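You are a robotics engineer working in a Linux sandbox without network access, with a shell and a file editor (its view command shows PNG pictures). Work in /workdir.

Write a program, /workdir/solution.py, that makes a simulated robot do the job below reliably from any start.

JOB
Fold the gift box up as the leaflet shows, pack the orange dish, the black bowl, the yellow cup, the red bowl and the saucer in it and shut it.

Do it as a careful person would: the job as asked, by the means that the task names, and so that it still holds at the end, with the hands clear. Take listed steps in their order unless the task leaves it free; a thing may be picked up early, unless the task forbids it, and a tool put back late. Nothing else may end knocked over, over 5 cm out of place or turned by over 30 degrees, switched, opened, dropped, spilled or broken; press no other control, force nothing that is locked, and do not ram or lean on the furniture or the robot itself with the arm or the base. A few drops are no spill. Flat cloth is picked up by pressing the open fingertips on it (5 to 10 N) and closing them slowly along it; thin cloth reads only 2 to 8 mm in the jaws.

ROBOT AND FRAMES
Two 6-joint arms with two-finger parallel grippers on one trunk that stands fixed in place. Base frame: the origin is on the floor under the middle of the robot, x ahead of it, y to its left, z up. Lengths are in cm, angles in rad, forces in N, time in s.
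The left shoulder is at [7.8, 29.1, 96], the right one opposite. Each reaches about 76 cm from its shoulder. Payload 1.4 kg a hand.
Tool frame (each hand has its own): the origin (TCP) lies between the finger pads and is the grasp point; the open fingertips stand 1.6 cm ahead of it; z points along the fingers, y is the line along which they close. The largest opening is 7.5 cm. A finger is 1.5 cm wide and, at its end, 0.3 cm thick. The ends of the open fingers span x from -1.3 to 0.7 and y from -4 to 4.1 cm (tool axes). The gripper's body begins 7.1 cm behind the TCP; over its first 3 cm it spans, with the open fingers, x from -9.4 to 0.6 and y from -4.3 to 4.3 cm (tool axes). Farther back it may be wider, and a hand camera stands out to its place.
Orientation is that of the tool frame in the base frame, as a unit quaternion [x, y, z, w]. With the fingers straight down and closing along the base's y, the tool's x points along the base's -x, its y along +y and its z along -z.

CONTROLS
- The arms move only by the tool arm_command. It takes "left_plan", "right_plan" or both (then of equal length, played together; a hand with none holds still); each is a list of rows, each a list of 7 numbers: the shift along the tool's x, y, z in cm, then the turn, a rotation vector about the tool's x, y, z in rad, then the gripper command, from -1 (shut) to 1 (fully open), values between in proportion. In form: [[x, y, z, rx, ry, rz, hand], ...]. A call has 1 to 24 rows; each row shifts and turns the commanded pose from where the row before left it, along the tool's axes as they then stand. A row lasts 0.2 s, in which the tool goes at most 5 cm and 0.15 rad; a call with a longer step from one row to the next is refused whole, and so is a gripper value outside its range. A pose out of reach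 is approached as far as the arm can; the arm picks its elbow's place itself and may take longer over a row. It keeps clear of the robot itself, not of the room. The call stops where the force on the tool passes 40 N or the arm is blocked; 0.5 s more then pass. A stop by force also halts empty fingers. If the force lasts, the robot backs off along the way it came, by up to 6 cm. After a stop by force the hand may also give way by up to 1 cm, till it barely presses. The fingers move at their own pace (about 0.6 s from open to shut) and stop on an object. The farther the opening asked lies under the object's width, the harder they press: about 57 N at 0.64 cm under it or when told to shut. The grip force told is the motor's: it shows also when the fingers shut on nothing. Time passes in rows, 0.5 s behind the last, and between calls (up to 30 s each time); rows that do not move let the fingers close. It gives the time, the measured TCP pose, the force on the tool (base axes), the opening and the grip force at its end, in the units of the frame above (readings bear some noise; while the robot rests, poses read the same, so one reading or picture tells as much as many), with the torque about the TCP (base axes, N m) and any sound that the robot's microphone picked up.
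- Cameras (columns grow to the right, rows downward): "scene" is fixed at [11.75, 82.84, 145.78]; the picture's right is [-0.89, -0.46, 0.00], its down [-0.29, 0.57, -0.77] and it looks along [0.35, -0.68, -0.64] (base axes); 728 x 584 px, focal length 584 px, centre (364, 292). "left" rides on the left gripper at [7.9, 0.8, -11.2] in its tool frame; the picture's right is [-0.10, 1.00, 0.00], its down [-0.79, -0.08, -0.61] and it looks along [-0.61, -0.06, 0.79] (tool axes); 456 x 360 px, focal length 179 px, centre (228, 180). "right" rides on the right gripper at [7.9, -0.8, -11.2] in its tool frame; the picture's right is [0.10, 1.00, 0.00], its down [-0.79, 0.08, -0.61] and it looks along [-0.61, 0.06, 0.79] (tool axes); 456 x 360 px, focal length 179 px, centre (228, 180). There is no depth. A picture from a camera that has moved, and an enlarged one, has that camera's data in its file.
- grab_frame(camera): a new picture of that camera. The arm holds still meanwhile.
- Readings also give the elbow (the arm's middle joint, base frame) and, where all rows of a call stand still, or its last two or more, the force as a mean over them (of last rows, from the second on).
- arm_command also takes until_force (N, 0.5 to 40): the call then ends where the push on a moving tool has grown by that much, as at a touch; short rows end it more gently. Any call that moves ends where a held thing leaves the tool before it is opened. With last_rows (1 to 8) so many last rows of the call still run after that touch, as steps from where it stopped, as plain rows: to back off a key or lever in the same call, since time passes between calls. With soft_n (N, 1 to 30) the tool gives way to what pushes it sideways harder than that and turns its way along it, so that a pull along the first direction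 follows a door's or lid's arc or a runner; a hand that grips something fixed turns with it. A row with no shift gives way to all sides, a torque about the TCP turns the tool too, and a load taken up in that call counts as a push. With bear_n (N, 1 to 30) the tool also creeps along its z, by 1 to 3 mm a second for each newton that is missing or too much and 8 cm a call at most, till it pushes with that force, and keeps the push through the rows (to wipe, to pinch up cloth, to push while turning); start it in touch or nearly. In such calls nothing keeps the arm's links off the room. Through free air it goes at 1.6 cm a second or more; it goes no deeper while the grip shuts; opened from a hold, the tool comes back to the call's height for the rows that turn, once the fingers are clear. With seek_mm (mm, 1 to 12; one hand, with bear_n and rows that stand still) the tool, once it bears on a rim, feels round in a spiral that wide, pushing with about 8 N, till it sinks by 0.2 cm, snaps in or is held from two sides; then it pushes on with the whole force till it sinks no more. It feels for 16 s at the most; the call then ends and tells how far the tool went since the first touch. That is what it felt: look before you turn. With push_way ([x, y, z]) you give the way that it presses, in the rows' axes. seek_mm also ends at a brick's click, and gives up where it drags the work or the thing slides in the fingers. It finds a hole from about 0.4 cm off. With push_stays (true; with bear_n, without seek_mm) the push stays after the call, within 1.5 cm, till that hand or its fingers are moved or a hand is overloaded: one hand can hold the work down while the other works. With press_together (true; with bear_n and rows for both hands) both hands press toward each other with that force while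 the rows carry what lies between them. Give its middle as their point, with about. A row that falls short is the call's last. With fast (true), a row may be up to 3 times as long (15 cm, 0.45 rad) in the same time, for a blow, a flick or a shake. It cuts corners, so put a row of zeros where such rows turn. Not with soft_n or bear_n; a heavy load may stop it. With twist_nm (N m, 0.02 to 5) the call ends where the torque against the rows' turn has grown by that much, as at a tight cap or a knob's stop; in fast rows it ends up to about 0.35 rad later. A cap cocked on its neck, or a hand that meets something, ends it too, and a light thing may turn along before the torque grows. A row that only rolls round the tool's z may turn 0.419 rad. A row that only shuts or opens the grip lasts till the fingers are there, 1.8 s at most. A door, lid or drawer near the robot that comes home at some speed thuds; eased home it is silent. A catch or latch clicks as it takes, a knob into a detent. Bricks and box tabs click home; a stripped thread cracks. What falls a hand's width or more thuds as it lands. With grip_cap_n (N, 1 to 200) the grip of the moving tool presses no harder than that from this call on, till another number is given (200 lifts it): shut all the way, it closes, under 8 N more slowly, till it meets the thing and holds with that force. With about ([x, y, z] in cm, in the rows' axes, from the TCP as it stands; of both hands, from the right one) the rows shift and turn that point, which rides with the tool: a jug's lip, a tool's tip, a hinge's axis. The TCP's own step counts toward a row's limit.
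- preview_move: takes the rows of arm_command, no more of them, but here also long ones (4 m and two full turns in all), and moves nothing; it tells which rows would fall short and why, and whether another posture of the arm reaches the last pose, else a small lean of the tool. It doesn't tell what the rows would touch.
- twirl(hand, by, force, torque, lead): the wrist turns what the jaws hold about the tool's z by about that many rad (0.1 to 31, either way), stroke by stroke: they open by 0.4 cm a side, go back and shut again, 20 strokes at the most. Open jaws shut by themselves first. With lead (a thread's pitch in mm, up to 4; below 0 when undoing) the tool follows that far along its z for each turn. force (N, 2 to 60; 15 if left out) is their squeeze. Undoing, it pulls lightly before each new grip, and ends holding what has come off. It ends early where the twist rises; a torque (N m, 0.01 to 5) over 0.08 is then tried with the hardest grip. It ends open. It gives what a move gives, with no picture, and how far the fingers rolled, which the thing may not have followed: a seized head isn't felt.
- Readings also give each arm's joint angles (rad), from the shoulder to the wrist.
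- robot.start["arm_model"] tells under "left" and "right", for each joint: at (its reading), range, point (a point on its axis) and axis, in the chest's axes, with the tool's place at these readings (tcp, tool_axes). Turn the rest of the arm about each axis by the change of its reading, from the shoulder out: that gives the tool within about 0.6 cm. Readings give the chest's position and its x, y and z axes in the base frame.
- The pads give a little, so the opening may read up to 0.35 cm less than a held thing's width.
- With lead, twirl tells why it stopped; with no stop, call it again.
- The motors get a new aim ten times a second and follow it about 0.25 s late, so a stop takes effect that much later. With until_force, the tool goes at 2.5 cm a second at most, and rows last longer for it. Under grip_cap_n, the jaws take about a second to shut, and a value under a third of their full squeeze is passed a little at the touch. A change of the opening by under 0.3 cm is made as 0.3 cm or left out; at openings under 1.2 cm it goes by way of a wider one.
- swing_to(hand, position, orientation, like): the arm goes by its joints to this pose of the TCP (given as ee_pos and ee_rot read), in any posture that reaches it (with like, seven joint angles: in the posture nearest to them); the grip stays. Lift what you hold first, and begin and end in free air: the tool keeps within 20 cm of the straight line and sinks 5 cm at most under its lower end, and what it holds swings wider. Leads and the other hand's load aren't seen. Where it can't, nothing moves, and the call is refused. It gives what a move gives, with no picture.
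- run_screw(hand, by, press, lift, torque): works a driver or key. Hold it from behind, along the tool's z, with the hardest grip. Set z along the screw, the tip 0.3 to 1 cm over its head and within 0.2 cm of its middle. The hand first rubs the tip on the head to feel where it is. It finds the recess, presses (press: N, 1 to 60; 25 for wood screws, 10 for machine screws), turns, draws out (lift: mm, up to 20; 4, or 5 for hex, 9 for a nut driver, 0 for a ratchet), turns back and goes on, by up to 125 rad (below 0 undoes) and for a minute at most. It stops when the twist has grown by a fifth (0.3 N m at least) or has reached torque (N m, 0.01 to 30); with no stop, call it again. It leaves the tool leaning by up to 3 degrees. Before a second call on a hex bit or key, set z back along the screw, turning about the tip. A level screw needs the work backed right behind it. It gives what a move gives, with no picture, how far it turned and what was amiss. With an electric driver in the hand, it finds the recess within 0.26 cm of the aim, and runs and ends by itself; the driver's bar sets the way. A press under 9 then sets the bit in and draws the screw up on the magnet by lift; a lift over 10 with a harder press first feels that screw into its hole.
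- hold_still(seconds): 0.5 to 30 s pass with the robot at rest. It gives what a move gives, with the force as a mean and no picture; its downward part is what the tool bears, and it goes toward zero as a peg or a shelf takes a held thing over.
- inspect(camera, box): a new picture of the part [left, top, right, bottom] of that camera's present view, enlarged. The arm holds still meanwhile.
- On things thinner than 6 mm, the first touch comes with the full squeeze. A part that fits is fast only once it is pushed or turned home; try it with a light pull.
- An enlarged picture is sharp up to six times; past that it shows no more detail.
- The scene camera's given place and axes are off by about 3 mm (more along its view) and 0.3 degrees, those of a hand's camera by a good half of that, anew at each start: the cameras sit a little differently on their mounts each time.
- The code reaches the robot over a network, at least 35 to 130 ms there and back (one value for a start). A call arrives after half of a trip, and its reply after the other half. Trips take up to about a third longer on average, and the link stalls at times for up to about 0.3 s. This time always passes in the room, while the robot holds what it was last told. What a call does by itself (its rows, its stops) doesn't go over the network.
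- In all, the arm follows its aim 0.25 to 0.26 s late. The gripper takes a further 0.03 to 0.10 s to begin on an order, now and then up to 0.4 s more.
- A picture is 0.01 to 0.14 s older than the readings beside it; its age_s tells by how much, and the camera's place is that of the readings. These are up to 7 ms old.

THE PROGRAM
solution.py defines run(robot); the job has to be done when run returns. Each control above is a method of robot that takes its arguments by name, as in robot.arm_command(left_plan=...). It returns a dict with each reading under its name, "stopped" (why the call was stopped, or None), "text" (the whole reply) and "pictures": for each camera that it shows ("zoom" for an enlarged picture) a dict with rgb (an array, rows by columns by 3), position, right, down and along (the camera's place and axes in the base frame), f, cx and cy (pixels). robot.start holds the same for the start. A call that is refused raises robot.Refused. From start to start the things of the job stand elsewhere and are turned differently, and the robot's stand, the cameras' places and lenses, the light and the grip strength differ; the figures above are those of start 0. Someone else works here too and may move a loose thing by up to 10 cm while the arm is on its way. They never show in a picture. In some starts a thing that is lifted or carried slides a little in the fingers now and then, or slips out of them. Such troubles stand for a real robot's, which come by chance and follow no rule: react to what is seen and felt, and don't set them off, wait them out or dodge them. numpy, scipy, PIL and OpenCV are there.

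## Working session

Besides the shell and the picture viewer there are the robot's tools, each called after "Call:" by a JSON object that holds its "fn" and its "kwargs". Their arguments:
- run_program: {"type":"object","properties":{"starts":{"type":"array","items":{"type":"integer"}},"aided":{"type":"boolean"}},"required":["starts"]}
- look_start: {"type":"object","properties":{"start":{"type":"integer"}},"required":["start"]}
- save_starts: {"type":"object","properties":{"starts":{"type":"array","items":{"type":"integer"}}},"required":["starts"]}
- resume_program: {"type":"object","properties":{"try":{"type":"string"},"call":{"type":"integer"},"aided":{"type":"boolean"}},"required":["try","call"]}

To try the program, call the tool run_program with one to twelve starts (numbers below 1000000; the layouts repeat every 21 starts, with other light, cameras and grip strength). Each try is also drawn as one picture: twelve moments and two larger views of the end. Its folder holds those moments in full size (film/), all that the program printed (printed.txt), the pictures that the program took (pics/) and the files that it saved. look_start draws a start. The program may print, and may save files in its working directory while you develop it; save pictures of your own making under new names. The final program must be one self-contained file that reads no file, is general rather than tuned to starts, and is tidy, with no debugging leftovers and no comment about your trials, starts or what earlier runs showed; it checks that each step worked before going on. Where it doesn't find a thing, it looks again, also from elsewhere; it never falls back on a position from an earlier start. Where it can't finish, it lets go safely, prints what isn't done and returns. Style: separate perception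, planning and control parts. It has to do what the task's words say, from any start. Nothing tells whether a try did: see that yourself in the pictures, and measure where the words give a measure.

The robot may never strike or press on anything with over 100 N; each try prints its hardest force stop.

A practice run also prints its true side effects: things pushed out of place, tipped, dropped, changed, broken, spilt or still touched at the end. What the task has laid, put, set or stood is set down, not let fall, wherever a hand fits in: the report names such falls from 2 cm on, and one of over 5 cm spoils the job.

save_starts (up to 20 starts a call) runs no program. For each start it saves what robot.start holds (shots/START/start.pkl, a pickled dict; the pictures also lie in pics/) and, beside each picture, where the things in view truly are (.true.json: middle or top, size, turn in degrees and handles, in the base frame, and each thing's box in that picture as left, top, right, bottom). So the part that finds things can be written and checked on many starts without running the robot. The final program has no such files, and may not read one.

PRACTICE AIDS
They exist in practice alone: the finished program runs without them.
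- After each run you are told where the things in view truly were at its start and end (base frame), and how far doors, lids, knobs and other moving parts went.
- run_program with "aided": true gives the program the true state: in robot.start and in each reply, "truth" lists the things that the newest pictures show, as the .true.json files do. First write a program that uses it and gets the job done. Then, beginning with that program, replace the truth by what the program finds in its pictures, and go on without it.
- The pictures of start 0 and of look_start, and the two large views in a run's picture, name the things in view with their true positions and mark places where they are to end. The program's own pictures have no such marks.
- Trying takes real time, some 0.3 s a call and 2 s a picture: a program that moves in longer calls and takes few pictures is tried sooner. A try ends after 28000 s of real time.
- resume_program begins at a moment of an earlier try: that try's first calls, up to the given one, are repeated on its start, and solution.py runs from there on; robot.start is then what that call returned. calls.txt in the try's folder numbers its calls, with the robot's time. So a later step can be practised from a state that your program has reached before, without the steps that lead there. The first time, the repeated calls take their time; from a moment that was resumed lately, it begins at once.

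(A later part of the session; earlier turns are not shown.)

```bash
cd /workdir && ls && wc -l src/*.py && cat src/a_head.py src/b_models.py
```

```text
__pycache__
dev
pics
runs
shots
solution.py
src
src_bak3
src_bak4
start0
tmp
    84 src/a_head.py
   364 src/b_models.py
   486 src/c_see.py
   136 src/c_see2.py
   822 src/d_plan.py
   388 src/d_plan2.py
   236 src/e_control.py
   639 src/f_job.py
  3155 total
"""Fold a mailer box from its flat blank, pack five dishes in it and shut it.

Parts: models (arm, hand, box), perception, planning, control and the job itself.
Lengths are in cm, forces in N and angles in rad unless a name or a comment says degrees.
"""
import itertools
import math
from collections import Counter

import cv2
import numpy as np
from scipy.ndimage import uniform_filter
from scipy.spatial import ConvexHull, cKDTree
from scipy.spatial.transform import Rotation

TABLE = 74.0
UP = np.array([0.0, 0.0, 1.0])
HANDS = {"left": 1.0, "right": -1.0}
OTHER = {"left": "right", "right": "left"}
DEG = math.pi / 180
SQUARE = math.pi / 2


class Failed(Exception):
    """The job can't be finished."""


class Setback(Exception):
    """A step has gone wrong and has to be planned anew."""


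class Changed(Setback):
    """Things aren't as the plan took them to be."""


def vec(*values):
    return np.array(values, float)


def unit(v):
    v = np.asarray(v, float)
    return v / np.linalg.norm(v)


def turn(rotvec):
    """Rotation matrix of a rotation vector."""
    return cv2.Rodrigues(np.asarray(rotvec, float))[0]


def rotvec_of(matrix):
    return Rotation.from_matrix(matrix).as_rotvec()


def rx(a):
    return turn((a, 0, 0))


def ry(a):
    return turn((0, a, 0))


def rz(a):
    return turn((0, 0, a))


def axes(z, x):
    """Orientation with the given z axis and its x axis as near to x as can be."""
    z = unit(z)
    x = unit(np.asarray(x, float) - np.dot(x, z) * z)
    return np.stack([x, np.cross(z, x), z], 1)


def dot(a, b):
    return (a * b).sum(-1)


def steps(first, last, step):
    """Evenly spaced values after first, up to last, at most a step apart."""
    return np.linspace(first, last, math.ceil(abs(last - first) / step + 1e-6) + 1)[1:]


def wrap(a):
    return (a + math.pi) % (2 * math.pi) - math.pi


# ======================================================================================
# Models: the arm and the hand
# ======================================================================================

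JOINT_LOW = vec(-2.583, -1.536, 0.39, -1.536, 0.035, -2.059)
JOINT_HIGH = vec(3.019, 2.059, 3.054, 1.536, 3.107, 2.059)
JOINT_STIFFNESS = vec(80, 80, 80, 10, 10, 10)               # N m / rad
JOINT_SLACK = vec(4.0, 17.0, 6.0, 11.0, 8.5, 5.0) / 1000    # lag that friction causes
UPPER_ARM = 26.4
FOREARM = math.hypot(24.5, 6.0)
FOREARM_KINK = math.atan2(6.0, 24.5)
WRIST_LINK = 7.4
WRIST_TO_TCP = vec(4.4, 0, 16.63)
FULL_OPENING = 7.5
TIP = vec(0.15, 0, 1.6)                                     # between the fingertips, tool frame
CAMERA_PLACE = vec(7.9, 0, -11.2)
CLEAR_SIGHT = vec(-0.38, 0, 0.92)                           # from the camera, past the fingertips


def arm_base(hand):
    return vec(6, 30 * HANDS[hand], 96)


def arm_plane(heading):
    """The outward and the sideways direction of an arm."""
    cos, sin = np.cos(heading), np.sin(heading)
    return np.stack([cos, sin, 0 * cos], -1), np.stack([-sin, cos, 0 * cos], -1)


def arm_chain(hand, q):
    """TCP, tool orientation, and the shoulder, elbow and two wrist points, of one or many postures."""
    s = HANDS[hand]
    out, side = arm_plane(-s * q[..., 0])

    def ahead(pitch):
        return np.cos(pitch)[..., None] * out - np.sin(pitch)[..., None] * UP

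    forearm = q[..., 1] + q[..., 2] - SQUARE
    hand_pitch = forearm + q[..., 3]
    shoulder = arm_base(hand) + 2 * out
    elbow = shoulder + UPPER_ARM * ahead(q[..., 1] - SQUARE)
    pitch = elbow + FOREARM * ahead(forearm - FOREARM_KINK)
    wrist = pitch + WRIST_LINK * ahead(hand_pitch)
    yaw, roll = s * (q[..., 4:5] - SQUARE), -s * q[..., 5:6]
    z = np.cos(yaw) * ahead(hand_pitch) + np.sin(yaw) * side
    y = (np.cos(roll) * (np.cos(yaw) * side - np.sin(yaw) * ahead(hand_pitch))
         + np.sin(roll) * ahead(hand_pitch - SQUARE))
    rot = np.stack([np.cross(y, z), y, z], -1)
    return wrist + rot @ WRIST_TO_TCP, rot, (shoulder, elbow, pitch, wrist)


def forward(hand, q):
    return arm_chain(hand, q)[:2]


def inverse(hand, tcp, rot):
    """Joint angles for one or many tool poses; NaN beyond the arm's length."""
    s = HANDS[hand]
    d = tcp - rot @ WRIST_TO_TCP - arm_base(hand)
    heading = np.arctan2(d[..., 1], d[..., 0])
    out, side = arm_plane(heading)
    y, z = rot[..., 1], rot[..., 2]
    pitch = wrap(np.arctan2(-z[..., 2], dot(z, out)) - SQUARE) + SQUARE
    yaw = np.arcsin(np.clip(dot(z, side), -1, 1))
    cos, sin = np.cos(pitch), np.sin(pitch)
    roll = np.arctan2(dot(y, out) * sin + y[..., 2] * cos,
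                      dot(y, side) * np.cos(yaw) + (y[..., 2] * sin - dot(y, out) * cos) * np.sin(yaw))
    far, up = dot(d, out) - 2 - WRIST_LINK * cos, d[..., 2] + WRIST_LINK * sin
    c = (far ** 2 + up ** 2 - UPPER_ARM ** 2 - FOREARM ** 2) / (2 * UPPER_ARM * FOREARM)
    bend = np.arccos(np.where(np.abs(c) <= 1, c, np.nan))
    q2 = np.arctan2(far, up) - np.arctan2(FOREARM * np.sin(bend), UPPER_ARM + FOREARM * c)
    q3 = bend + FOREARM_KINK
    return np.stack([-s * heading, q2, q3, pitch - (q2 + q3 - SQUARE), SQUARE + s * yaw, -s * roll], -1)


def joint_margin(q):
    """Distance of the nearest joint from its limit; negative when the pose is out of reach."""
    return np.nan_to_num(np.minimum(q - JOINT_LOW, JOINT_HIGH - q).min(-1), nan=-1.0)


def jacobian(hand, q, point):
    """Velocity of a point riding on the tool (cm) and the tool's spin, per joint (6 x 6)."""
    s = HANDS[hand]
    _, rot, (shoulder, elbow, pitch, wrist) = arm_chain(hand, q)
    side = arm_plane(-s * q[..., 0])[1]
    across = np.cross(wrist - pitch, side) / WRIST_LINK
    spin = np.stack([0 * side - s * UP, side, side, side, s * across, -s * rot[..., 2]], -2)
    at = np.stack([0 * side + arm_base(hand), shoulder, elbow, pitch, wrist, wrist], -2)
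    return np.concatenate([np.cross(spin, point[..., None, :] - at), spin], -1).swapaxes(-1, -2)


def give(hand, q, point, force, moment):
    """How far the soft joints have to be commanded beyond q to exert a load (moment in N cm)."""
    load = np.concatenate([force, moment], -1)
    return dot(jacobian(hand, q, point).swapaxes(-1, -2), load[..., None, :]) / 100 / JOINT_STIFFNESS


def overreach(hand, q, lag):
    """How far a command lies from the tool, as a share of the most that isn't taken for a blocked arm."""
    (tcp, rot), (aim, aim_rot) = forward(hand, q), forward(hand, q + lag)
    turned = np.arccos(np.clip((dot(rot, aim_rot).sum(-1) - 1) / 2, -1, 1))
    return np.maximum(np.linalg.norm(aim - tcp, axis=-1) / 10.5, turned / 0.34)


def corners(xs, ys, zs):
    return np.array([(x, y, z) for x in xs for y in ys for z in zs], float)


def hand_hulls(opening):
    """The hand as convex point sets in its tool frame: two fingers of four parts, body and camera."""
    sections = [(1.6, -0.4, 0.25), (-1.0, -3.0, 1.0), (-3.4, -5.6, 2.1), (-5.0, -9.6, 2.6),
                (-7.1, -9.6, 2.2)]              # along a finger: z, least x, thickness
    hulls = []
    for side in (-1, 1):
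        rings = [corners((x, 0.7), (side * opening / 2, side * (opening / 2 + t)), (z,))
                 for z, x, t in sections]
        hulls += [np.vstack(pair) for pair in zip(rings, rings[1:])]
    hulls.append(corners((-9.4, 0.7), (-4.4, 4.4), (-7.1, -10.1)))
    hulls.append(np.array([(3.0 * math.cos(a) - 4.4, 3.0 * math.sin(a), z)
                           for a in np.arange(8) * math.pi / 4 for z in (-10, -20)]))
    hulls.append(corners((-1.5, 7.0), (-1.5, 1.5), (-12.2, -13.8)))
    hulls.append(corners((6.6, 10.0), (-2.2, 2.2), (-10.3, -13.8)))
    return hulls


def lowest_tip(tcp, rot, opening):
    return tcp[2] + (np.vstack(hand_hulls(opening)[:8:4]) @ rot[2]).min()


def wrist_motor(hand, q, pitch, wrist):
    """The far end of the motor that stands out from the wrist."""
    return wrist + np.cross(wrist - pitch, arm_plane(-HANDS[hand] * q[..., 0])[1])


def link_hulls(hand, q):
    """Upper arm, forearm, wrist and its motor as convex point sets in the base frame."""
    joints = arm_chain(hand, q)[2]
    joints += (wrist_motor(hand, q, *joints[2:]),)
    ball = np.vstack([np.eye(3), -np.eye(3), corners((-1, 1), (-1, 1), (-1, 1)) * 0.6])
    return [np.vstack([a + ball * radius, b + ball * radius])
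            for a, b, radius in zip(joints, joints[1:], (6.5, 6.5, 4.5, 3.4))]


HAND_BALLS = np.array([(0, 0, 0.3, 1.3), (-1.8, 0, -2.6, 2.6), (-2, 2, -7.6, 3.4), (-2, -2, -7.6, 3.4),
                       (-7, 2, -7.6, 3.4), (-7, -2, -7.6, 3.4), (-4.4, 0, -12, 3.4), (-4.4, 0, -17, 3.8),
                       (3, 0, -13, 1.9), (8.3, 0, -12, 2.8)])


def arm_balls(hand, q, opening=0.0):
    """Centres and radii of balls that stand for the arm in one or many postures."""
    tcp, rot, (shoulder, elbow, pitch, wrist) = arm_chain(hand, q)
    spread = vec(0, opening / 2, 0, 0)
    balls = np.vstack([HAND_BALLS[:2] - spread, HAND_BALLS[:2] + spread, HAND_BALLS[2:]])
    motor = wrist_motor(hand, q, pitch, wrist)
    centres = [tcp + rot @ ball[:3] for ball in balls] + [motor, (motor + wrist) / 2, wrist, pitch]
    centres += [pitch + k / 4 * (elbow - pitch) for k in (1, 2, 3, 4)]
    centres += [elbow + k / 3 * (shoulder - elbow) for k in (1, 2)]
    return np.stack(centres, -2), np.concatenate([balls[:, 3], [3, 3.2, 4.2, 4.5, 5, 5.5, 6, 6.5, 6.5, 6.5]])


# ======================================================================================
# Models: the box
# ======================================================================================
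# Box frame: origin on the table under the middle of the floor, y toward the lid, z up.
# "Near" panels lie at negative x, "far" ones at positive x.  A crease reads 0 when flat.

CARD = 0.3
TABLE_FRICTION = 0.4
CREASE_STRENGTH = 1.2           # N cm for each cm of a crease that yields
CREASE_YIELD = 13 * DEG         # a crease keeps nothing of a fold up to this angle
CREASE_KEEPS = 0.655            # and about this share of what goes beyond it
SIDE_LIMIT = 142 * DEG          # the sides fold no farther


class Panel:
    def __init__(self, name, parent, hinge, outward, outline):
        self.name, self.parent = name, parent
        self.hinge = vec(*hinge, 0)
        self.outward = vec(*outward, 0)
        self.axis = np.cross(self.outward, UP)
        self.outline = np.array(outline, float)
        self.length = float(((self.outline - hinge) @ outward).max())
        self.strength = CREASE_STRENGTH * np.ptp((self.outline - hinge) @ self.axis[:2])


def mirrored(half):
    return half + [(-x, y) for x, y in half[::-1]]


def blank_panels():
    """The panels of the blank as it lies flat, parents first."""
    panels = [
        Panel("floor", None, (0, 0), (0, 1), mirrored([(8.15, -8.67), (8.15, 8.66)])),
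        Panel("front wall", "floor", (0, -8.67), (0, -1), mirrored([(8.33, -8.67), (8.33, -13.77)])),
        Panel("wall top", "front wall", (0, -13.77), (0, -1), mirrored([(7.9, -13.77), (7.9, -14.45)])),
        Panel("inner wall", "wall top", (0, -14.45), (0, -1),
              mirrored([(7.9, -14.45), (7.6, -19.33), (6.25, -19.33), (6.1, -19.65), (2.9, -19.65),
                        (2.75, -19.33)])),
        Panel("back wall", "floor", (0, 8.66), (0, 1), mirrored([(8.17, 8.66), (8.17, 13.74)])),
        Panel("lid", "back wall", (0, 13.74), (0, 1), mirrored([(7.7, 13.74), (7.7, 30.05)])),
        Panel("flap", "lid", (0, 30.05), (0, 1), mirrored([(7.25, 30.05), (6.05, 34.3)])),
    ]
    for side, s in (("near", -1), ("far", 1)):
        for name, parent, hinge, outward, outline in (
                ("side", "floor", (8.15, 0), (1, 0),
                 [(8.15, -8.32), (13.27, -8.32), (13.27, 8.32), (8.15, 8.32)]),
                ("front ear", side + " side", (10.8, -8.32), (0, -1),
                 [(8.48, -8.32), (13.07, -8.32), (13.07, -12.35), (12.1, -14.3), (8.48, -14.3)]),
                ("back ear", side + " side", (10.8, 8.32), (0, 1),
                 [(8.48, 8.32), (13.07, 8.32), (13.07, 12.2), (12.1, 14.1), (8.48, 14.1)]),
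                ("wing", "lid", (7.7, 22), (1, 0),
                 [(7.7, 29.38), (12.0, 27.75), (12.0, 19.1), (11.1, 17.3), (10.3, 16.05),
                  (9.44, 15.1), (8.6, 14.6), (7.7, 14.44)])):
            panels.append(Panel(f"{side} {name}", parent, (s * hinge[0], hinge[1]),
                                (s * outward[0], outward[1]), [(s * x, y) for x, y in outline]))
    return {p.name: p for p in panels}


PANELS = blank_panels()
NAMES = list(PANELS)
SLOTS = [[(s * x, y) for x, y in ((2.67, -7.8), (6.34, -7.8), (6.34, -8.25), (2.67, -8.25))]
         for s in (-1, 1)]


def creases_of(name):
    return ["wall top", "inner wall"] if name == "inner wall" else [name]


def kept_angle(peak):
    """The angle that a panel springs back to from its farthest fold."""
    return CREASE_KEEPS * max(0.0, peak - CREASE_YIELD)


def crease_moment(name, angle, rest):
    """What it takes to hold a panel at an angle, when it lay at rest at another."""
    return PANELS[name].strength * min(1.0, (angle - rest) / (rest / CREASE_KEEPS + CREASE_YIELD - rest))


class Box:
    """Where the box stands, how far each crease is folded, whether the tabs are home and what lies where in it."""

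    def __init__(self, x, y, yaw, angles=None, locked=False, contents=()):
        self.x, self.y, self.yaw = x, y, yaw
        self.angles = dict(angles or dict.fromkeys(NAMES[1:], 0.0))
        self.locked, self.contents = locked, dict(contents)

    @property
    def place(self):
        return vec(self.x, self.y, self.yaw)

    def copy(self, **changes):
        box = self.placed(*self.place)
        box.angles.update(changes)
        return box

    def fold(self, name):
        """A panel's angle; the inner wall's is taken over both creases at the top of the front wall."""
        return sum(self.angles[crease] for crease in creases_of(name))

    def folded(self, name, angle):
        return self.copy(**dict.fromkeys(creases_of(name), angle / len(creases_of(name))))

    def placed(self, x, y, yaw):
        return Box(x, y, yaw, self.angles, self.locked, self.contents)

    @property
    def rot(self):
        return rz(self.yaw)

    def point(self, local):
        return vec(self.x, self.y, TABLE) + self.rot @ np.asarray(local, float)

    def local(self, point):
        return (np.asarray(point, float) - vec(self.x, self.y, TABLE)) @ self.rot

    def frames(self):
        """Per panel (R, t), taking points of the flat blank's middle plane to the base frame."""
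        frames = {"floor": (self.rot, vec(self.x, self.y, TABLE + CARD / 2))}
        for name in NAMES[1:]:
            panel = PANELS[name]
            rot, shift = frames[panel.parent]
            own = turn(panel.axis * self.angles[name])
            frames[name] = (rot @ own, shift + rot @ (panel.hinge - own @ panel.hinge))
        return frames

    def hinge(self, name):
        """A crease's middle, its axis, and the outward and upward ways of its panel at angle 0."""
        panel = PANELS[name]
        rot, shift = self.frames()[panel.parent]
        return rot @ panel.hinge + shift, rot @ panel.axis, rot @ panel.outward, rot[:, 2]


def inside(outline, points):
    """Which of the 2-d points lie in the polygon."""
    a, b = outline[None], np.roll(outline, -1, 0)[None]
    x, y = points[:, :1], points[:, 1:2]
    spans = (a[..., 1] > y) != (b[..., 1] > y)
    cross = a[..., 0] + (y - a[..., 1]) * (b[..., 0] - a[..., 0]) / (b[..., 1] - a[..., 1] + 1e-12)
    return (spans & (x < cross)).sum(1) % 2 == 1


def card_samples(spacing=1.1):
    """Points all over the flat blank, with the index of the panel that each lies on."""
    rows = []
    for k, panel in enumerate(PANELS.values()):
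        low, high = panel.outline.min(0), panel.outline.max(0)
        grid = np.array(list(itertools.product(np.arange(low[0] + 0.6, high[0], spacing),
                                               np.arange(low[1] + 0.6, high[1], spacing))))
        rim = [a + (b - a) * part for a, b in zip(panel.outline, np.roll(panel.outline, -1, 0))
               for part in steps(0, 1, 0.7 / np.linalg.norm(b - a))]
        rows += [(k, x, y, 0) for x, y in (*grid[inside(panel.outline, grid)], *rim)]
    rows = np.array(rows)
    return rows[:, 0].astype(int), rows[:, 1:]


CARD_PANEL, CARD_POINT = card_samples()


def card_points(box):
    frames = box.frames()
    rots, shifts = (np.array([frames[name][k] for name in NAMES]) for k in (0, 1))
    return np.einsum("nij,nj->ni", rots[CARD_PANEL], CARD_POINT) + shifts[CARD_PANEL]


# ======================================================================================
# Models: the dishes and the leaflet
# ======================================================================================

class Dish:
    """A round dish.  Its colour is log(R / G), log(B / G) and the log of its brightness over the table's."""

    def __init__(self, name, diameter, height, foot, colour, spread):
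        self.name, self.radius, self.height = name, diameter / 2, height
        self.colour, self.spread = vec(*colour), vec(*spread)
        self.flare = math.atan2((diameter - foot) / 2, height)
        circle = arm_plane(np.arange(20) * math.pi / 10)[0]
        self.points = np.vstack([circle * self.radius + height * UP, circle * foot / 2,
                                 circle * (0.3 * diameter + 0.2 * foot) + height / 2 * UP])


DISHES = {dish.name: dish for dish in (
    Dish("orange dish", 5.0, 1.9, 3.2, (0.57, -0.5, -0.2), (0.14, 0.14, 0.35)),
    Dish("black bowl", 4.4, 2.0, 2.4, (0.08, -0.08, -0.95), (0.07, 0.07, 0.4)),
    Dish("yellow cup", 4.0, 2.2, 3.5, (0.29, -0.87, -0.35), (0.1, 0.25, 0.45)),
    Dish("red bowl", 4.8, 2.0, 2.8, (0.84, -0.18, -0.45), (0.2, 0.09, 0.35)),
    Dish("saucer", 5.4, 1.6, 4.0, (0.08, -0.14, 0.46), (0.05, 0.05, 0.22)))}


class Leaflet:
    """A board that leans back on a stand."""

    WIDTH, HEIGHT, LEAN, DEPTH = 42.6, 30.0, 30 * DEG, 17.0

    def __init__(self, x, y, yaw):
        self.foot, self.rot = vec(x, y, TABLE), rz(yaw) @ ry(self.LEAN)
        sides = (-self.WIDTH / 2, self.WIDTH / 2)
        self.hull = self.foot + np.vstack([corners((0,), sides, (0, self.HEIGHT)) @ self.rot.T,
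                                           corners((self.DEPTH,), sides, (0,)) @ rz(yaw).T])

    def distance(self, points):
        local = (points - self.foot) @ self.rot
        return np.linalg.norm(local - np.clip(local, (0, -self.WIDTH / 2, 0), (self.DEPTH, self.WIDTH / 2, self.HEIGHT)),
                              axis=-1)
```

```bash
cd /workdir && cat src/c_see.py
```

```text
# ======================================================================================
# Perception: the box, and the errors of arms and cameras
# ======================================================================================

def rim_samples(spacing=0.6):
    """Points on the panels' rims: panel, place, outward normal, and the crease they lie on."""
    rows = []
    loops = [(name, panel.outline, 1) for name, panel in PANELS.items()]
    loops += [("floor", np.array(slot), -1) for slot in SLOTS]
    for name, outline, sense in loops:
        for a, b in zip(outline, np.roll(outline, -1, 0)):
            length = np.linalg.norm(b - a)
            count = int(length / spacing)
            normal = vec(b[1] - a[1], a[0] - b[0]) / length
            if inside(outline, ((a + b) / 2 + 0.02 * normal)[None])[0] == (sense > 0):
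                normal = -normal
            for i in range(count):
                point = a + (b - a) * (i + 0.5) / count
                beyond = (point + 0.05 * normal)[None]
                crease = 0
                for other, panel in PANELS.items():
                    if other != name and sense > 0 and inside(panel.outline, beyond)[0]:
                        crease = max(NAMES.index(other), NAMES.index(name))
                rows.append((NAMES.index(name), *point, 0, *normal, 0, crease))
    rows = np.array(rows)
    return rows[:, 0].astype(int), rows[:, 1:4], rows[:, 4:7], rows[:, 7].astype(int)


RIM_PANEL, RIM_POINT, RIM_NORMAL, RIM_CREASE = rim_samples()


def carried_by(name):
    """Indices of a panel and of all that hang on it."""
    group = [name]
    for other, panel in PANELS.items():
        if panel.parent in group:
            group.append(other)
    return [NAMES.index(n) for n in group]


CARRIED = {name: np.isin(np.arange(len(NAMES)), carried_by(name)) for name in NAMES}
CARD_CHROMA = vec(0.27, -0.38)      # log(R / G) and log(B / G) of brown card in white light


class View:
    """A picture with its camera, whose pose is corrected by a small twist about a pivot."""

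    def __init__(self, picture, pivot, twist_per_state):
        self.rgb = np.asarray(picture["rgb"])
        self.log = np.log(cv2.GaussianBlur(self.rgb.astype(np.float32), (0, 0), 0.7) + 6)
        self.given_at = np.array(picture["position"], float)
        self.given_rot = axes(picture["along"], picture["right"])
        self.f = float(picture["f"])
        self.centre = vec(picture["cx"], picture["cy"]) - 0.5
        self.pivot = pivot
        self.twist_per_state = twist_per_state
        self.hidden = np.zeros(self.rgb.shape[:2], np.uint8)
        self.card = CARD_CHROMA

    def correct(self, state):
        twist = self.twist_per_state @ state
        spin = turn(twist[3:])
        self.rot = spin @ self.given_rot
        self.moved_pivot = self.pivot + twist[:3]
        self.at = self.moved_pivot + spin @ (self.given_at - self.pivot)

    def project(self, points):
        """Pixels and depths of points."""
        local = (np.asarray(points, float) - self.at) @ self.rot
        depth = local[..., 2]
        return self.centre + self.f * local[..., :2] / np.maximum(depth, 0.5)[..., None], depth

    def scale(self, box):
        """Pixels to the centimetre at the box."""
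        return self.f / np.linalg.norm(self.at - box.point(UP))

    def on_level(self, pixels, height):
        """Where the rays of pixels meet a level plane."""
        flat = (np.asarray(pixels, float) - self.centre) / self.f
        rays = np.concatenate([flat, np.ones_like(flat[..., :1])], -1) @ self.rot.T
        return self.at + rays * ((height - self.at[2]) / np.minimum(rays[..., 2:], -1e-3))

    def hide(self, hull, grow):
        """Marks what a convex body covers."""
        pixels, depth = self.project(hull)
        if depth.min() > 1.0:
            outline = cv2.convexHull(np.clip(pixels, -5000, 5000).astype(np.int32))
            cv2.fillConvexPoly(self.hidden, outline, 1)
            cv2.polylines(self.hidden, [outline], True, 1, max(1, int(2 * grow * self.f / depth.mean())))

    def shows(self, points, border=3):
        pixels, depth = self.project(points)
        height, width = self.hidden.shape
        column, row = np.round(pixels).astype(int).T
        within = ((depth > 3) & (column >= border) & (column < width - border)
                  & (row >= border) & (row < height - border))
        return within & (self.hidden[row.clip(0, height - 1), column.clip(0, width - 1)] == 0)

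    def sample(self, image, pixels):
        pixels = pixels.astype(np.float32)
        return cv2.remap(image, pixels[..., 0], pixels[..., 1], cv2.INTER_LINEAR,
                         borderMode=cv2.BORDER_REPLICATE)


def chroma(log):
    return np.stack([log[..., 0] - log[..., 1], log[..., 2] - log[..., 1]], -1)


def card_likeness(log, card):
    off = chroma(log) - card
    along = off @ unit(card)
    across = off @ unit((card[1], -card[0]))
    return np.exp(-0.5 * ((along / 0.2) ** 2 + (across / 0.09) ** 2))


def rough_card_likeness(log):
    """The same for card under any light."""
    off = chroma(log) - CARD_CHROMA
    along, across = off @ unit(CARD_CHROMA), off @ unit((CARD_CHROMA[1], -CARD_CHROMA[0]))
    return np.exp(-0.5 * ((along / 0.2) ** 2 + (across / 0.11) ** 2))


def visible_rims(box, view, wanted=None):
    """The rim points on the faces that the camera sees: index, place and normal in the picture."""
    frames = box.frames()
    rots = np.array([frames[n][0] for n in NAMES])
    shifts = np.array([frames[n][1] for n in NAMES])
    folded = np.array([True] + [abs(box.angles[n]) > 0.6 for n in NAMES[1:]])
    keep = folded[RIM_CREASE] if wanted is None else folded[RIM_CREASE] & wanted[RIM_PANEL]
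    index = np.flatnonzero(keep)
    rot = rots[RIM_PANEL[index]]
    points = np.einsum("nij,nj->ni", rot, RIM_POINT[index]) + shifts[RIM_PANEL[index]]
    normals = np.einsum("nij,nj->ni", rot, RIM_NORMAL[index])
    sight = view.at - points
    facing = np.einsum("ni,ni->n", sight, rot[:, :, 2]) / np.linalg.norm(sight, axis=1)
    points = points + np.sign(facing)[:, None] * rot[:, :, 2] * CARD / 2
    concave = (RIM_CREASE[index] > 0) & (facing > 0)
    points = points - concave[:, None] * normals * CARD / 2
    good = view.shows(points) & (np.abs(facing) > 0.1)
    for k, name in enumerate(NAMES):
        eye = (view.at - shifts[k]) @ rots[k]
        spot = (points - 0.1 * normals - shifts[k]) @ rots[k]
        behind = good & (spot[:, 2] * np.sign(eye[2]) < -0.05) & (RIM_PANEL[index] != k)
        if behind.any():
            part = (spot[behind, 2] / (spot[behind, 2] - eye[2]))[:, None]
            good[behind] = ~inside(PANELS[name].outline, (spot[behind] * (1 - part) + eye * part)[:, :2])
    index, points, normals, rot = index[good], points[good], normals[good], rot[good]
    pixels = view.project(points)[0]
    along = view.project(points + 0.1 * np.cross(rot[:, :, 2], normals))[0] - pixels
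    across = np.stack([along[:, 1], -along[:, 0]], 1) / (np.linalg.norm(along, axis=1)[:, None] + 1e-9)
    outward = view.project(points + 0.1 * normals)[0] - pixels
    across *= np.sign(np.einsum("ni,ni->n", across, outward))[:, None]
    return index, points, pixels, across


def edge_strength(view, pixels, across, reach):
    """How much each place on the normals looks like the end of a card face, within +-reach px."""
    steps = np.arange(-reach - 3, reach + 4)
    line = pixels[:, None] + steps[None, :, None] * across[:, None]
    along = np.stack([across[:, 1], -across[:, 0]], 1)[:, None]
    log = sum(view.sample(view.log, line + k * along) for k in (-1.5, 0, 1.5)) / 3
    step = log[:, 4:-2] - log[:, 2:-4]
    contrast = np.abs(step.mean(2)) + np.linalg.norm(chroma(step), axis=2)
    strength = card_likeness(log[:, :-6], view.card) * contrast / (contrast + 0.25)
    return strength * (view.sample(view.hidden, line[:, 3:-3]) == 0)


def learn_card_colour(box, view):
    """Takes the card's colour in this picture from where the box should be."""
    _, _, pixels, across = visible_rims(box, view)
    if len(pixels) > 10:
        log = view.sample(view.log, pixels[:, None] - across[:, None] * vec(4, 9, 15)[:, None])
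        log = log.reshape(-1, 3)
        colours = chroma(log)[np.linalg.norm(chroma(log) - CARD_CHROMA, axis=1) < 0.28]
        if len(colours) > 20:
            view.card = np.median(colours, 0)


def match_rims(box, view, reach, wanted=None):
    """Pairs rim points with edges in the picture: index, point, normal, miss (px) and weight."""
    index, points, pixels, across = visible_rims(box, view, wanted)
    if len(index) == 0:
        return index, points, across, np.zeros(0), np.zeros(0)
    strength = edge_strength(view, pixels, across, reach + 1)
    middle = strength[:, 1:-1]
    peaks = middle * (middle >= strength[:, :-2]) * (middle >= strength[:, 2:])
    offsets = np.arange(-reach, reach + 1)
    best = (peaks * np.exp(-0.5 * (offsets / reach) ** 2)).argmax(1)
    rows = np.arange(len(index))
    low, top, high = (strength[rows, best + k] for k in range(3))
    miss = offsets[best] + np.clip(0.5 * (high - low) / (2 * top - low - high + 1e-6), -0.5, 0.5)
    weight = np.clip((peaks[rows, best] - 0.12) / 0.3, 0, 1) * np.where(RIM_CREASE[index] > 0, 0.3, 1)
    return index, points, across, miss, weight


def rim_support(box, view, wanted, slack):
    """Evidence for a state of the box: rim points within a slack of edges count for it, the others against."""
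    index, _, pixels, across = visible_rims(box, view, wanted)
    if len(index) == 0:
        return 0.0
    reach = int(np.clip(round(slack * view.scale(box)), 1, 8))
    strength = edge_strength(view, pixels, across, reach).max(1)
    return float(((np.minimum(strength, 0.6) - 0.2) * np.where(RIM_CREASE[index], 0.3, 1)).sum())


def card_or_table(view):
    """For each pixel 1 where it shows card, -1 where it shows the green table, and else 0."""
    table = chroma(view.log)[..., 0] < view.card[0] - 0.33
    return ((card_likeness(view.log, view.card) > 0.4).astype(np.float32) - table) * (view.hidden == 0)


def silhouette(box, view):
    mask = np.zeros(view.hidden.shape, np.uint8)
    for name, (rot, shift) in box.frames().items():
        cv2.fillPoly(mask, [view.project(PANELS[name].outline @ rot[:, :2].T + shift)[0].round().astype(np.int32)], 1)
    return mask


def misfit_area(box, view):
    """The square centimetres of card seen clearly beside the box's silhouette, and of table seen within it."""
    mask, kinds, scale = silhouette(box, view), card_or_table(view), view.scale(box)
    beside, within = (cv2.distanceTransform(part, cv2.DIST_L2, 3) / scale for part in (1 - mask, mask))
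    return (((kinds > 0) & (beside > 0.4) & (beside < 3)).sum() + ((kinds < 0) & (within > 0.4)).sum()) / scale ** 2


def silhouette_points(box, view):
    """Points that should look like card (+1), and points of the table round it that shouldn't (-1)."""
    card = card_points(box)[::4]
    grid = np.array(list(itertools.product(np.arange(-19, 19.1, 1.5), np.arange(-25, 40, 1.5), [0])))
    table = grid @ box.rot.T + box.point((0, 0, 0))
    table = table[cKDTree(card[:, :2]).query(table[:, :2])[0] < 5]
    free = np.ones(len(table), bool)
    for name, (rot, shift) in box.frames().items():
        eye, spot = (view.at - shift) @ rot, (table - shift) @ rot
        part = (spot[:, 2] / (spot[:, 2] - eye[2]))[:, None]
        free &= ~inside(PANELS[name].outline, (spot * (1 - part) + eye * part)[:, :2])
    return np.vstack([card, table[free]]), np.repeat([1.0, -1.0], [len(card), free.sum()])


def silhouette_scores(box, view, points, signs, likeness, changes):
    """How well the card's silhouette fits, for many twists of the camera with shifts of the box."""
    spins = Rotation.from_rotvec(changes[:, 3:6]).as_matrix()
    yaws = Rotation.from_rotvec(changes[:, 8:9] * UP).as_matrix()
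    middle = box.point((0, 0, 0))
    centres = middle + changes[:, 6:9] * vec(1, 1, 0) - view.moved_pivot - changes[:, :3]
    moved = ((points - middle) @ yaws.swapaxes(1, 2) + centres[:, None]) @ spins + view.moved_pivot
    pixels, depth = view.project(moved)
    values = cv2.remap(likeness, *pixels.astype(np.float32).transpose(2, 0, 1), cv2.INTER_NEAREST) * (depth > 3)
    return (values * signs + 0.5 * (values == 0)).sum(1)


class Fit:
    """An estimate from one picture, with the rim points that agree and its distance from the prior."""

    def __init__(self, mean, cov, matched, visible, surprise):
        self.mean, self.cov, self.matched, self.surprise = mean, cov, matched, surprise
        self.share = matched / (visible + 3)
        self.merit = matched - 2 * (visible - matched) - surprise


class Belief:
    """Joint estimate, with covariance, of the box and of the errors of arms and scene camera.

    An arm's part holds joint offsets (6), a shift (3), sag under its own weight (3), give under
    load (6) and a local remainder (6) that fades as the arm moves on.
    """

    ARM = {"left": slice(0, 24), "right": slice(24, 48)}
    SCENE = slice(48, 54)
    INDEX = {name: 54 + i for i, name in enumerate(["x", "y", "yaw"] + NAMES[1:])}
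    LOCAL_SPREAD = np.repeat([0.13, 0.004], 3)

    def __init__(self):
        arm = np.concatenate([[0.01] * 3, [0.05] * 3, [1.0] * 3, [0.02] * 3, [0.06] * 6, self.LOCAL_SPREAD])
        spread = np.concatenate([arm, arm, [0.35] * 3, [0.005] * 3, [9, 10, 0.35], [0.003] * 14])
        self.mean = np.zeros(len(spread))
        self.mean[self.INDEX["x"]] = 43.0       # the box is first looked for in front of the robot
        self.cov = np.diag(spread ** 2)
        self.locked, self.contents = False, {}
        for part in self.ARM.values():
            self.mean[part][12:18] = 0.1
            self.tie_shift_to_offsets(part)

    def tie_shift_to_offsets(self, part):
        """The readings place a downward tool to about a centimetre, whatever its turn's error."""
        hand = "left" if part.start == 0 else "right"
        q = inverse(hand, vec(40, 15 * HANDS[hand], TABLE + 8), np.diag([-1.0, 1, -1]))
        rows = self.arm_twist(hand, q, np.zeros(6))[:3]
        gain = self.cov @ rows.T @ np.linalg.inv(rows @ self.cov @ rows.T + 0.7 ** 2 * np.eye(3))
        self.cov = self.cov - gain @ rows @ self.cov

    def arm_twist(self, hand, q, strain):
        """The matrix that gives, from the state, the twist of the true tool from the read one."""
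        tcp, rot, (shoulder, elbow, pitch, wrist) = arm_chain(hand, q)
        jac = jacobian(hand, q, tcp)
        out = rz(-HANDS[hand] * q[0])[:, 0]
        levers = vec((pitch + 0.5 * elbow - 1.5 * shoulder) @ out / 50 - 1, (pitch - elbow) @ out / 25 - 1,
                     (wrist + 3 * rot[:, 2] - pitch) @ out / 10)
        matrix = np.zeros((6, len(self.mean)))
        matrix[:, self.ARM[hand]] = np.hstack([jac, np.eye(6, 3), jac[:, 1:4] * levers, -jac * strain, np.eye(6)])
        return matrix

    def arm_moved(self, hand, joint_change):
        local = np.arange(self.ARM[hand].stop - 6, self.ARM[hand].stop)
        keep = math.exp(-np.linalg.norm(joint_change * vec(2, 2, 2, 1, 1, 0.5)) / 1.0)
        self.mean[local] *= keep
        self.cov[local] *= keep
        self.cov[:, local] *= keep
        self.cov[local, local] += (1 - keep ** 2) * self.LOCAL_SPREAD ** 2

    @property
    def box(self):
        value = {name: float(self.mean[i]) for name, i in self.INDEX.items()}
        return Box(value.pop("x"), value.pop("y"), value.pop("yaw"), value, self.locked, self.contents)

    def spread(self, name):
        index = [self.INDEX[crease] for crease in creases_of(name)]
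        return math.sqrt(self.cov[np.ix_(index, index)].sum())

    def unsure(self):
        return [name for name in NAMES[1:] if name != "wall top" and self.spread(name) > 0.06]

    def expect(self, name, value, spread):
        """Starts a quantity anew from a guess."""
        i = self.INDEX[name]
        self.mean[i], self.cov[i], self.cov[:, i] = value, 0, 0
        self.cov[i, i] = spread ** 2

    def loosen(self, name, spread):
        self.cov[self.INDEX[name], self.INDEX[name]] += spread ** 2

    def loosen_place(self, shift):
        for name, spread in (("x", shift), ("y", shift), ("yaw", shift / 12)):
            self.loosen(name, spread)

    def slid(self, place):
        """The box has been taken to about a place."""
        for name, value, spread in zip(("x", "y", "yaw"), place, (1.0, 1.0, 0.08)):
            self.expect(name, value, spread)

    def lock(self):
        """The tabs have clicked home, which squares the sides and the front ears."""
        self.locked = True
        for side, part in itertools.product(("near", "far"), ("side", "front ear")):
            self.expect(f"{side} {part}", 89 * DEG, 1.5 * DEG)

    def search(self, view, seed=0):
        """Moves the estimate to where the card's silhouette fits the picture, however far that is."""
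        view.correct(self.mean)
        box, generator = self.box, np.random.default_rng(seed)
        points, signs = silhouette_points(box, view)
        likeness = np.tanh(2 * np.log(rough_card_likeness(view.log) / 0.25 + 1e-3)) * (view.hidden == 0)
        rows = np.vstack([view.twist_per_state, np.eye(len(self.mean))[[self.INDEX[k] for k in ("x", "y", "yaw")]]])
        prior = rows @ self.cov @ rows.T + 1e-10 * np.eye(9)
        root, mean, cov = np.linalg.cholesky(prior), np.zeros(9), 2.5 * np.eye(9)
        for count in (1200, 500, 400, 300, 300, 300, 300):
            draws = generator.multivariate_normal(mean, cov, count)
            scores = silhouette_scores(box, view, points, signs, likeness.astype(np.float32), draws @ root.T)
            best = draws[np.argsort(dot(draws, draws) - scores)[:35]]
            mean, cov = best.mean(0), 1.2 * np.cov(best.T) + 0.1 * cov
        self.mean = self.mean + self.cov @ rows.T @ np.linalg.solve(prior, root @ mean)

    def rim_rows(self, box, view, span, wanted):
        """Linearised equations from a view, and the counts of matched and of visible rim points."""
        reach = int(np.clip(span * view.scale(box), 2, 40))
        index, points, across, miss, weight = match_rims(box, view, reach, wanted)
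        pixels, depth = view.project(points)
        lateral = dot(across, pixels - view.centre)
        grad = np.column_stack([view.f * across, -lateral]) / depth[:, None] @ view.rot.T
        rows = np.hstack([-grad, np.cross(grad, points - view.moved_pivot)]) @ view.twist_per_state
        rows[:, self.INDEX["x"]], rows[:, self.INDEX["y"]] = grad[:, 0], grad[:, 1]
        rows[:, self.INDEX["yaw"]] = np.cross(points - box.point(UP), grad)[:, 2]
        frames = box.frames()
        for name in NAMES[1:]:
            rot, shift = frames[name]
            moment = np.cross(points - rot @ PANELS[name].hinge - shift, grad) @ (rot @ PANELS[name].axis)
            rows[:, self.INDEX[name]] = moment * CARRIED[name][RIM_PANEL[index]]
        noise = np.hypot(0.5, 0.06 * view.f / depth)
        cut = RIM_CREASE[index] == 0
        matched = cut & (weight > 0.3) & (np.abs(miss) < 2.5 * noise)
        return rows / noise[:, None], miss / noise, weight, np.maximum(1, 0.3 * reach / noise), matched.sum(), cut.sum()

    def fit(self, view, prior, span, wanted=None):
        """Draws the model onto the edges that lie within span cm of it."""
        precision = np.linalg.inv(self.cov)
        spans = [span]
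        while spans[-1] > 0.26:
            spans.append(max(0.25, spans[-1] * 0.75))
        for span in [spans[0]] + spans + [0.25]:
            view.correct(self.mean)
            rows, miss, weight, width, matched, visible = self.rim_rows(self.box, view, span, wanted)
            step = np.zeros(len(prior))
            for _ in range(3):
                trust = 0.25 * weight * np.minimum(width, 3) / (width ** 2 + (miss - rows @ step) ** 2)
                normal = (rows.T * trust) @ rows + precision
                step = np.linalg.solve(normal, (rows.T * trust) @ miss + precision @ (prior - self.mean))
            self.mean = self.mean + step
        view.correct(self.mean)
        cov = np.linalg.inv(normal)
        return Fit(self.mean, (cov + cov.T) / 2, matched, visible, (self.mean - prior) @ precision @ (self.mean - prior))

    def scan(self, view, names, known):
        """Tries the angles of one crease, or of two in a row, and takes the best supported."""
        box, kinds, gap = self.box, card_or_table(view), 0.25 * len(names)
        grids = [np.arange(-0.1, 1.65 if name == "front wall" else 2.2,
                           gap / max(4.0, PANELS[name].length * {"back wall": 3, "front wall": 1.7}.get(name, 1)))
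                 for name in names]
        shapes = [box.copy(**dict(zip(names, angles))) for angles in itertools.product(*grids)]
        scores = np.array([0.5 * cv2.sumElems(kinds * silhouette(shape, view))[0] / view.scale(box) ** 2
                           - sum(2 * math.log1p(((shape.angles[name] - box.angles[name]) / self.spread(name)) ** 2 / 4)
                                 for name in names) for shape in shapes])
        best = max(np.argsort(-scores)[:130],
                   key=lambda k: scores[k] + rim_support(shapes[k], view, CARRIED[names[0]] & known, 0.6 * gap))
        for name in names:
            self.mean[self.INDEX[name]] = shapes[best].angles[name]

    def attempt(self, view, prior, span, tried):
        """Fits the panels whose angles are known, then finds the others, unless that fit has been tried before."""
        unsure = self.unsure()

        def known():
            return ~np.any([CARRIED[name] for name in unsure] + [np.zeros(len(NAMES), bool)], 0)

        view.correct(self.mean)
        learn_card_colour(self.box, view)
        fit = self.fit(view, prior, span, known())
        marks = view.project(card_points(self.box)[CARD_PANEL == 0])[0]
        if any(np.abs(marks - other).mean() < 0.1 * view.scale(self.box) for other in tried):
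            return None
        tried.append(marks)
        if unsure:
            while unsure:
                names = [unsure.pop(0)]
                if names == ["front wall"] and "inner wall" in unsure:
                    names.append(unsure.pop(unsure.index("inner wall")))
                self.scan(view, names, known())
            fit = self.fit(view, prior, 0.5)
        fit.merit -= 2 * misfit_area(self.box, view)
        return fit

    def update(self, view, least_share=0.7):
        """Takes in a picture.  Where it doesn't show the box as believed, nothing changes."""
        prior, fits, tried = self.mean.copy(), [], []
        for seed, span in enumerate((0.8, 0.8, 1.3, 0.5)):
            self.mean = prior.copy()
            if seed:
                self.search(view, seed)
            if fit := self.attempt(view, prior, span, tried):
                fits.append(fit)
                if fit.share > 0.88 and fit.surprise < 25 and (seed or fit.matched > 120):
                    break
        best = self.last_fit = max(fits, key=lambda fit: fit.merit)
        good = best.matched >= 30 and best.share >= least_share and best.surprise < 80
        self.mean, self.cov = (best.mean, best.cov) if good else (prior, self.cov)
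        view.correct(self.mean)
        return good

    def expect_angles(self, box, spreads):
        """Starts some creases anew from those of a box."""
        for name, spread in spreads.items():
            self.expect(name, box.angles[name], spread)

    def recognise(self, view, guesses):
        """Takes in a picture under the best of several guesses, each a box with the spreads of some creases."""
        before, results = (self.mean, self.cov), []
        for guess in guesses:
            self.mean, self.cov = before[0].copy(), before[1].copy()
            self.expect_angles(*guess)
            if self.update(view):
                results.append(self.last_fit)
        if results:
            self.last_fit = max(results, key=lambda fit: fit.merit)
        self.mean, self.cov = (self.last_fit.mean, self.last_fit.cov) if results else before
        view.correct(self.mean)
        return bool(results)

    def find_again(self, view):
        """Takes in a picture that shows the box clearly, though some way from where it was believed to be."""
        before = self.mean.copy(), self.cov.copy()
        self.loosen_place(5.0)
        if self.update(view, 0.8) and self.last_fit.matched >= 70:
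            return True
        self.mean, self.cov = before
        view.correct(self.mean)
        return False
```

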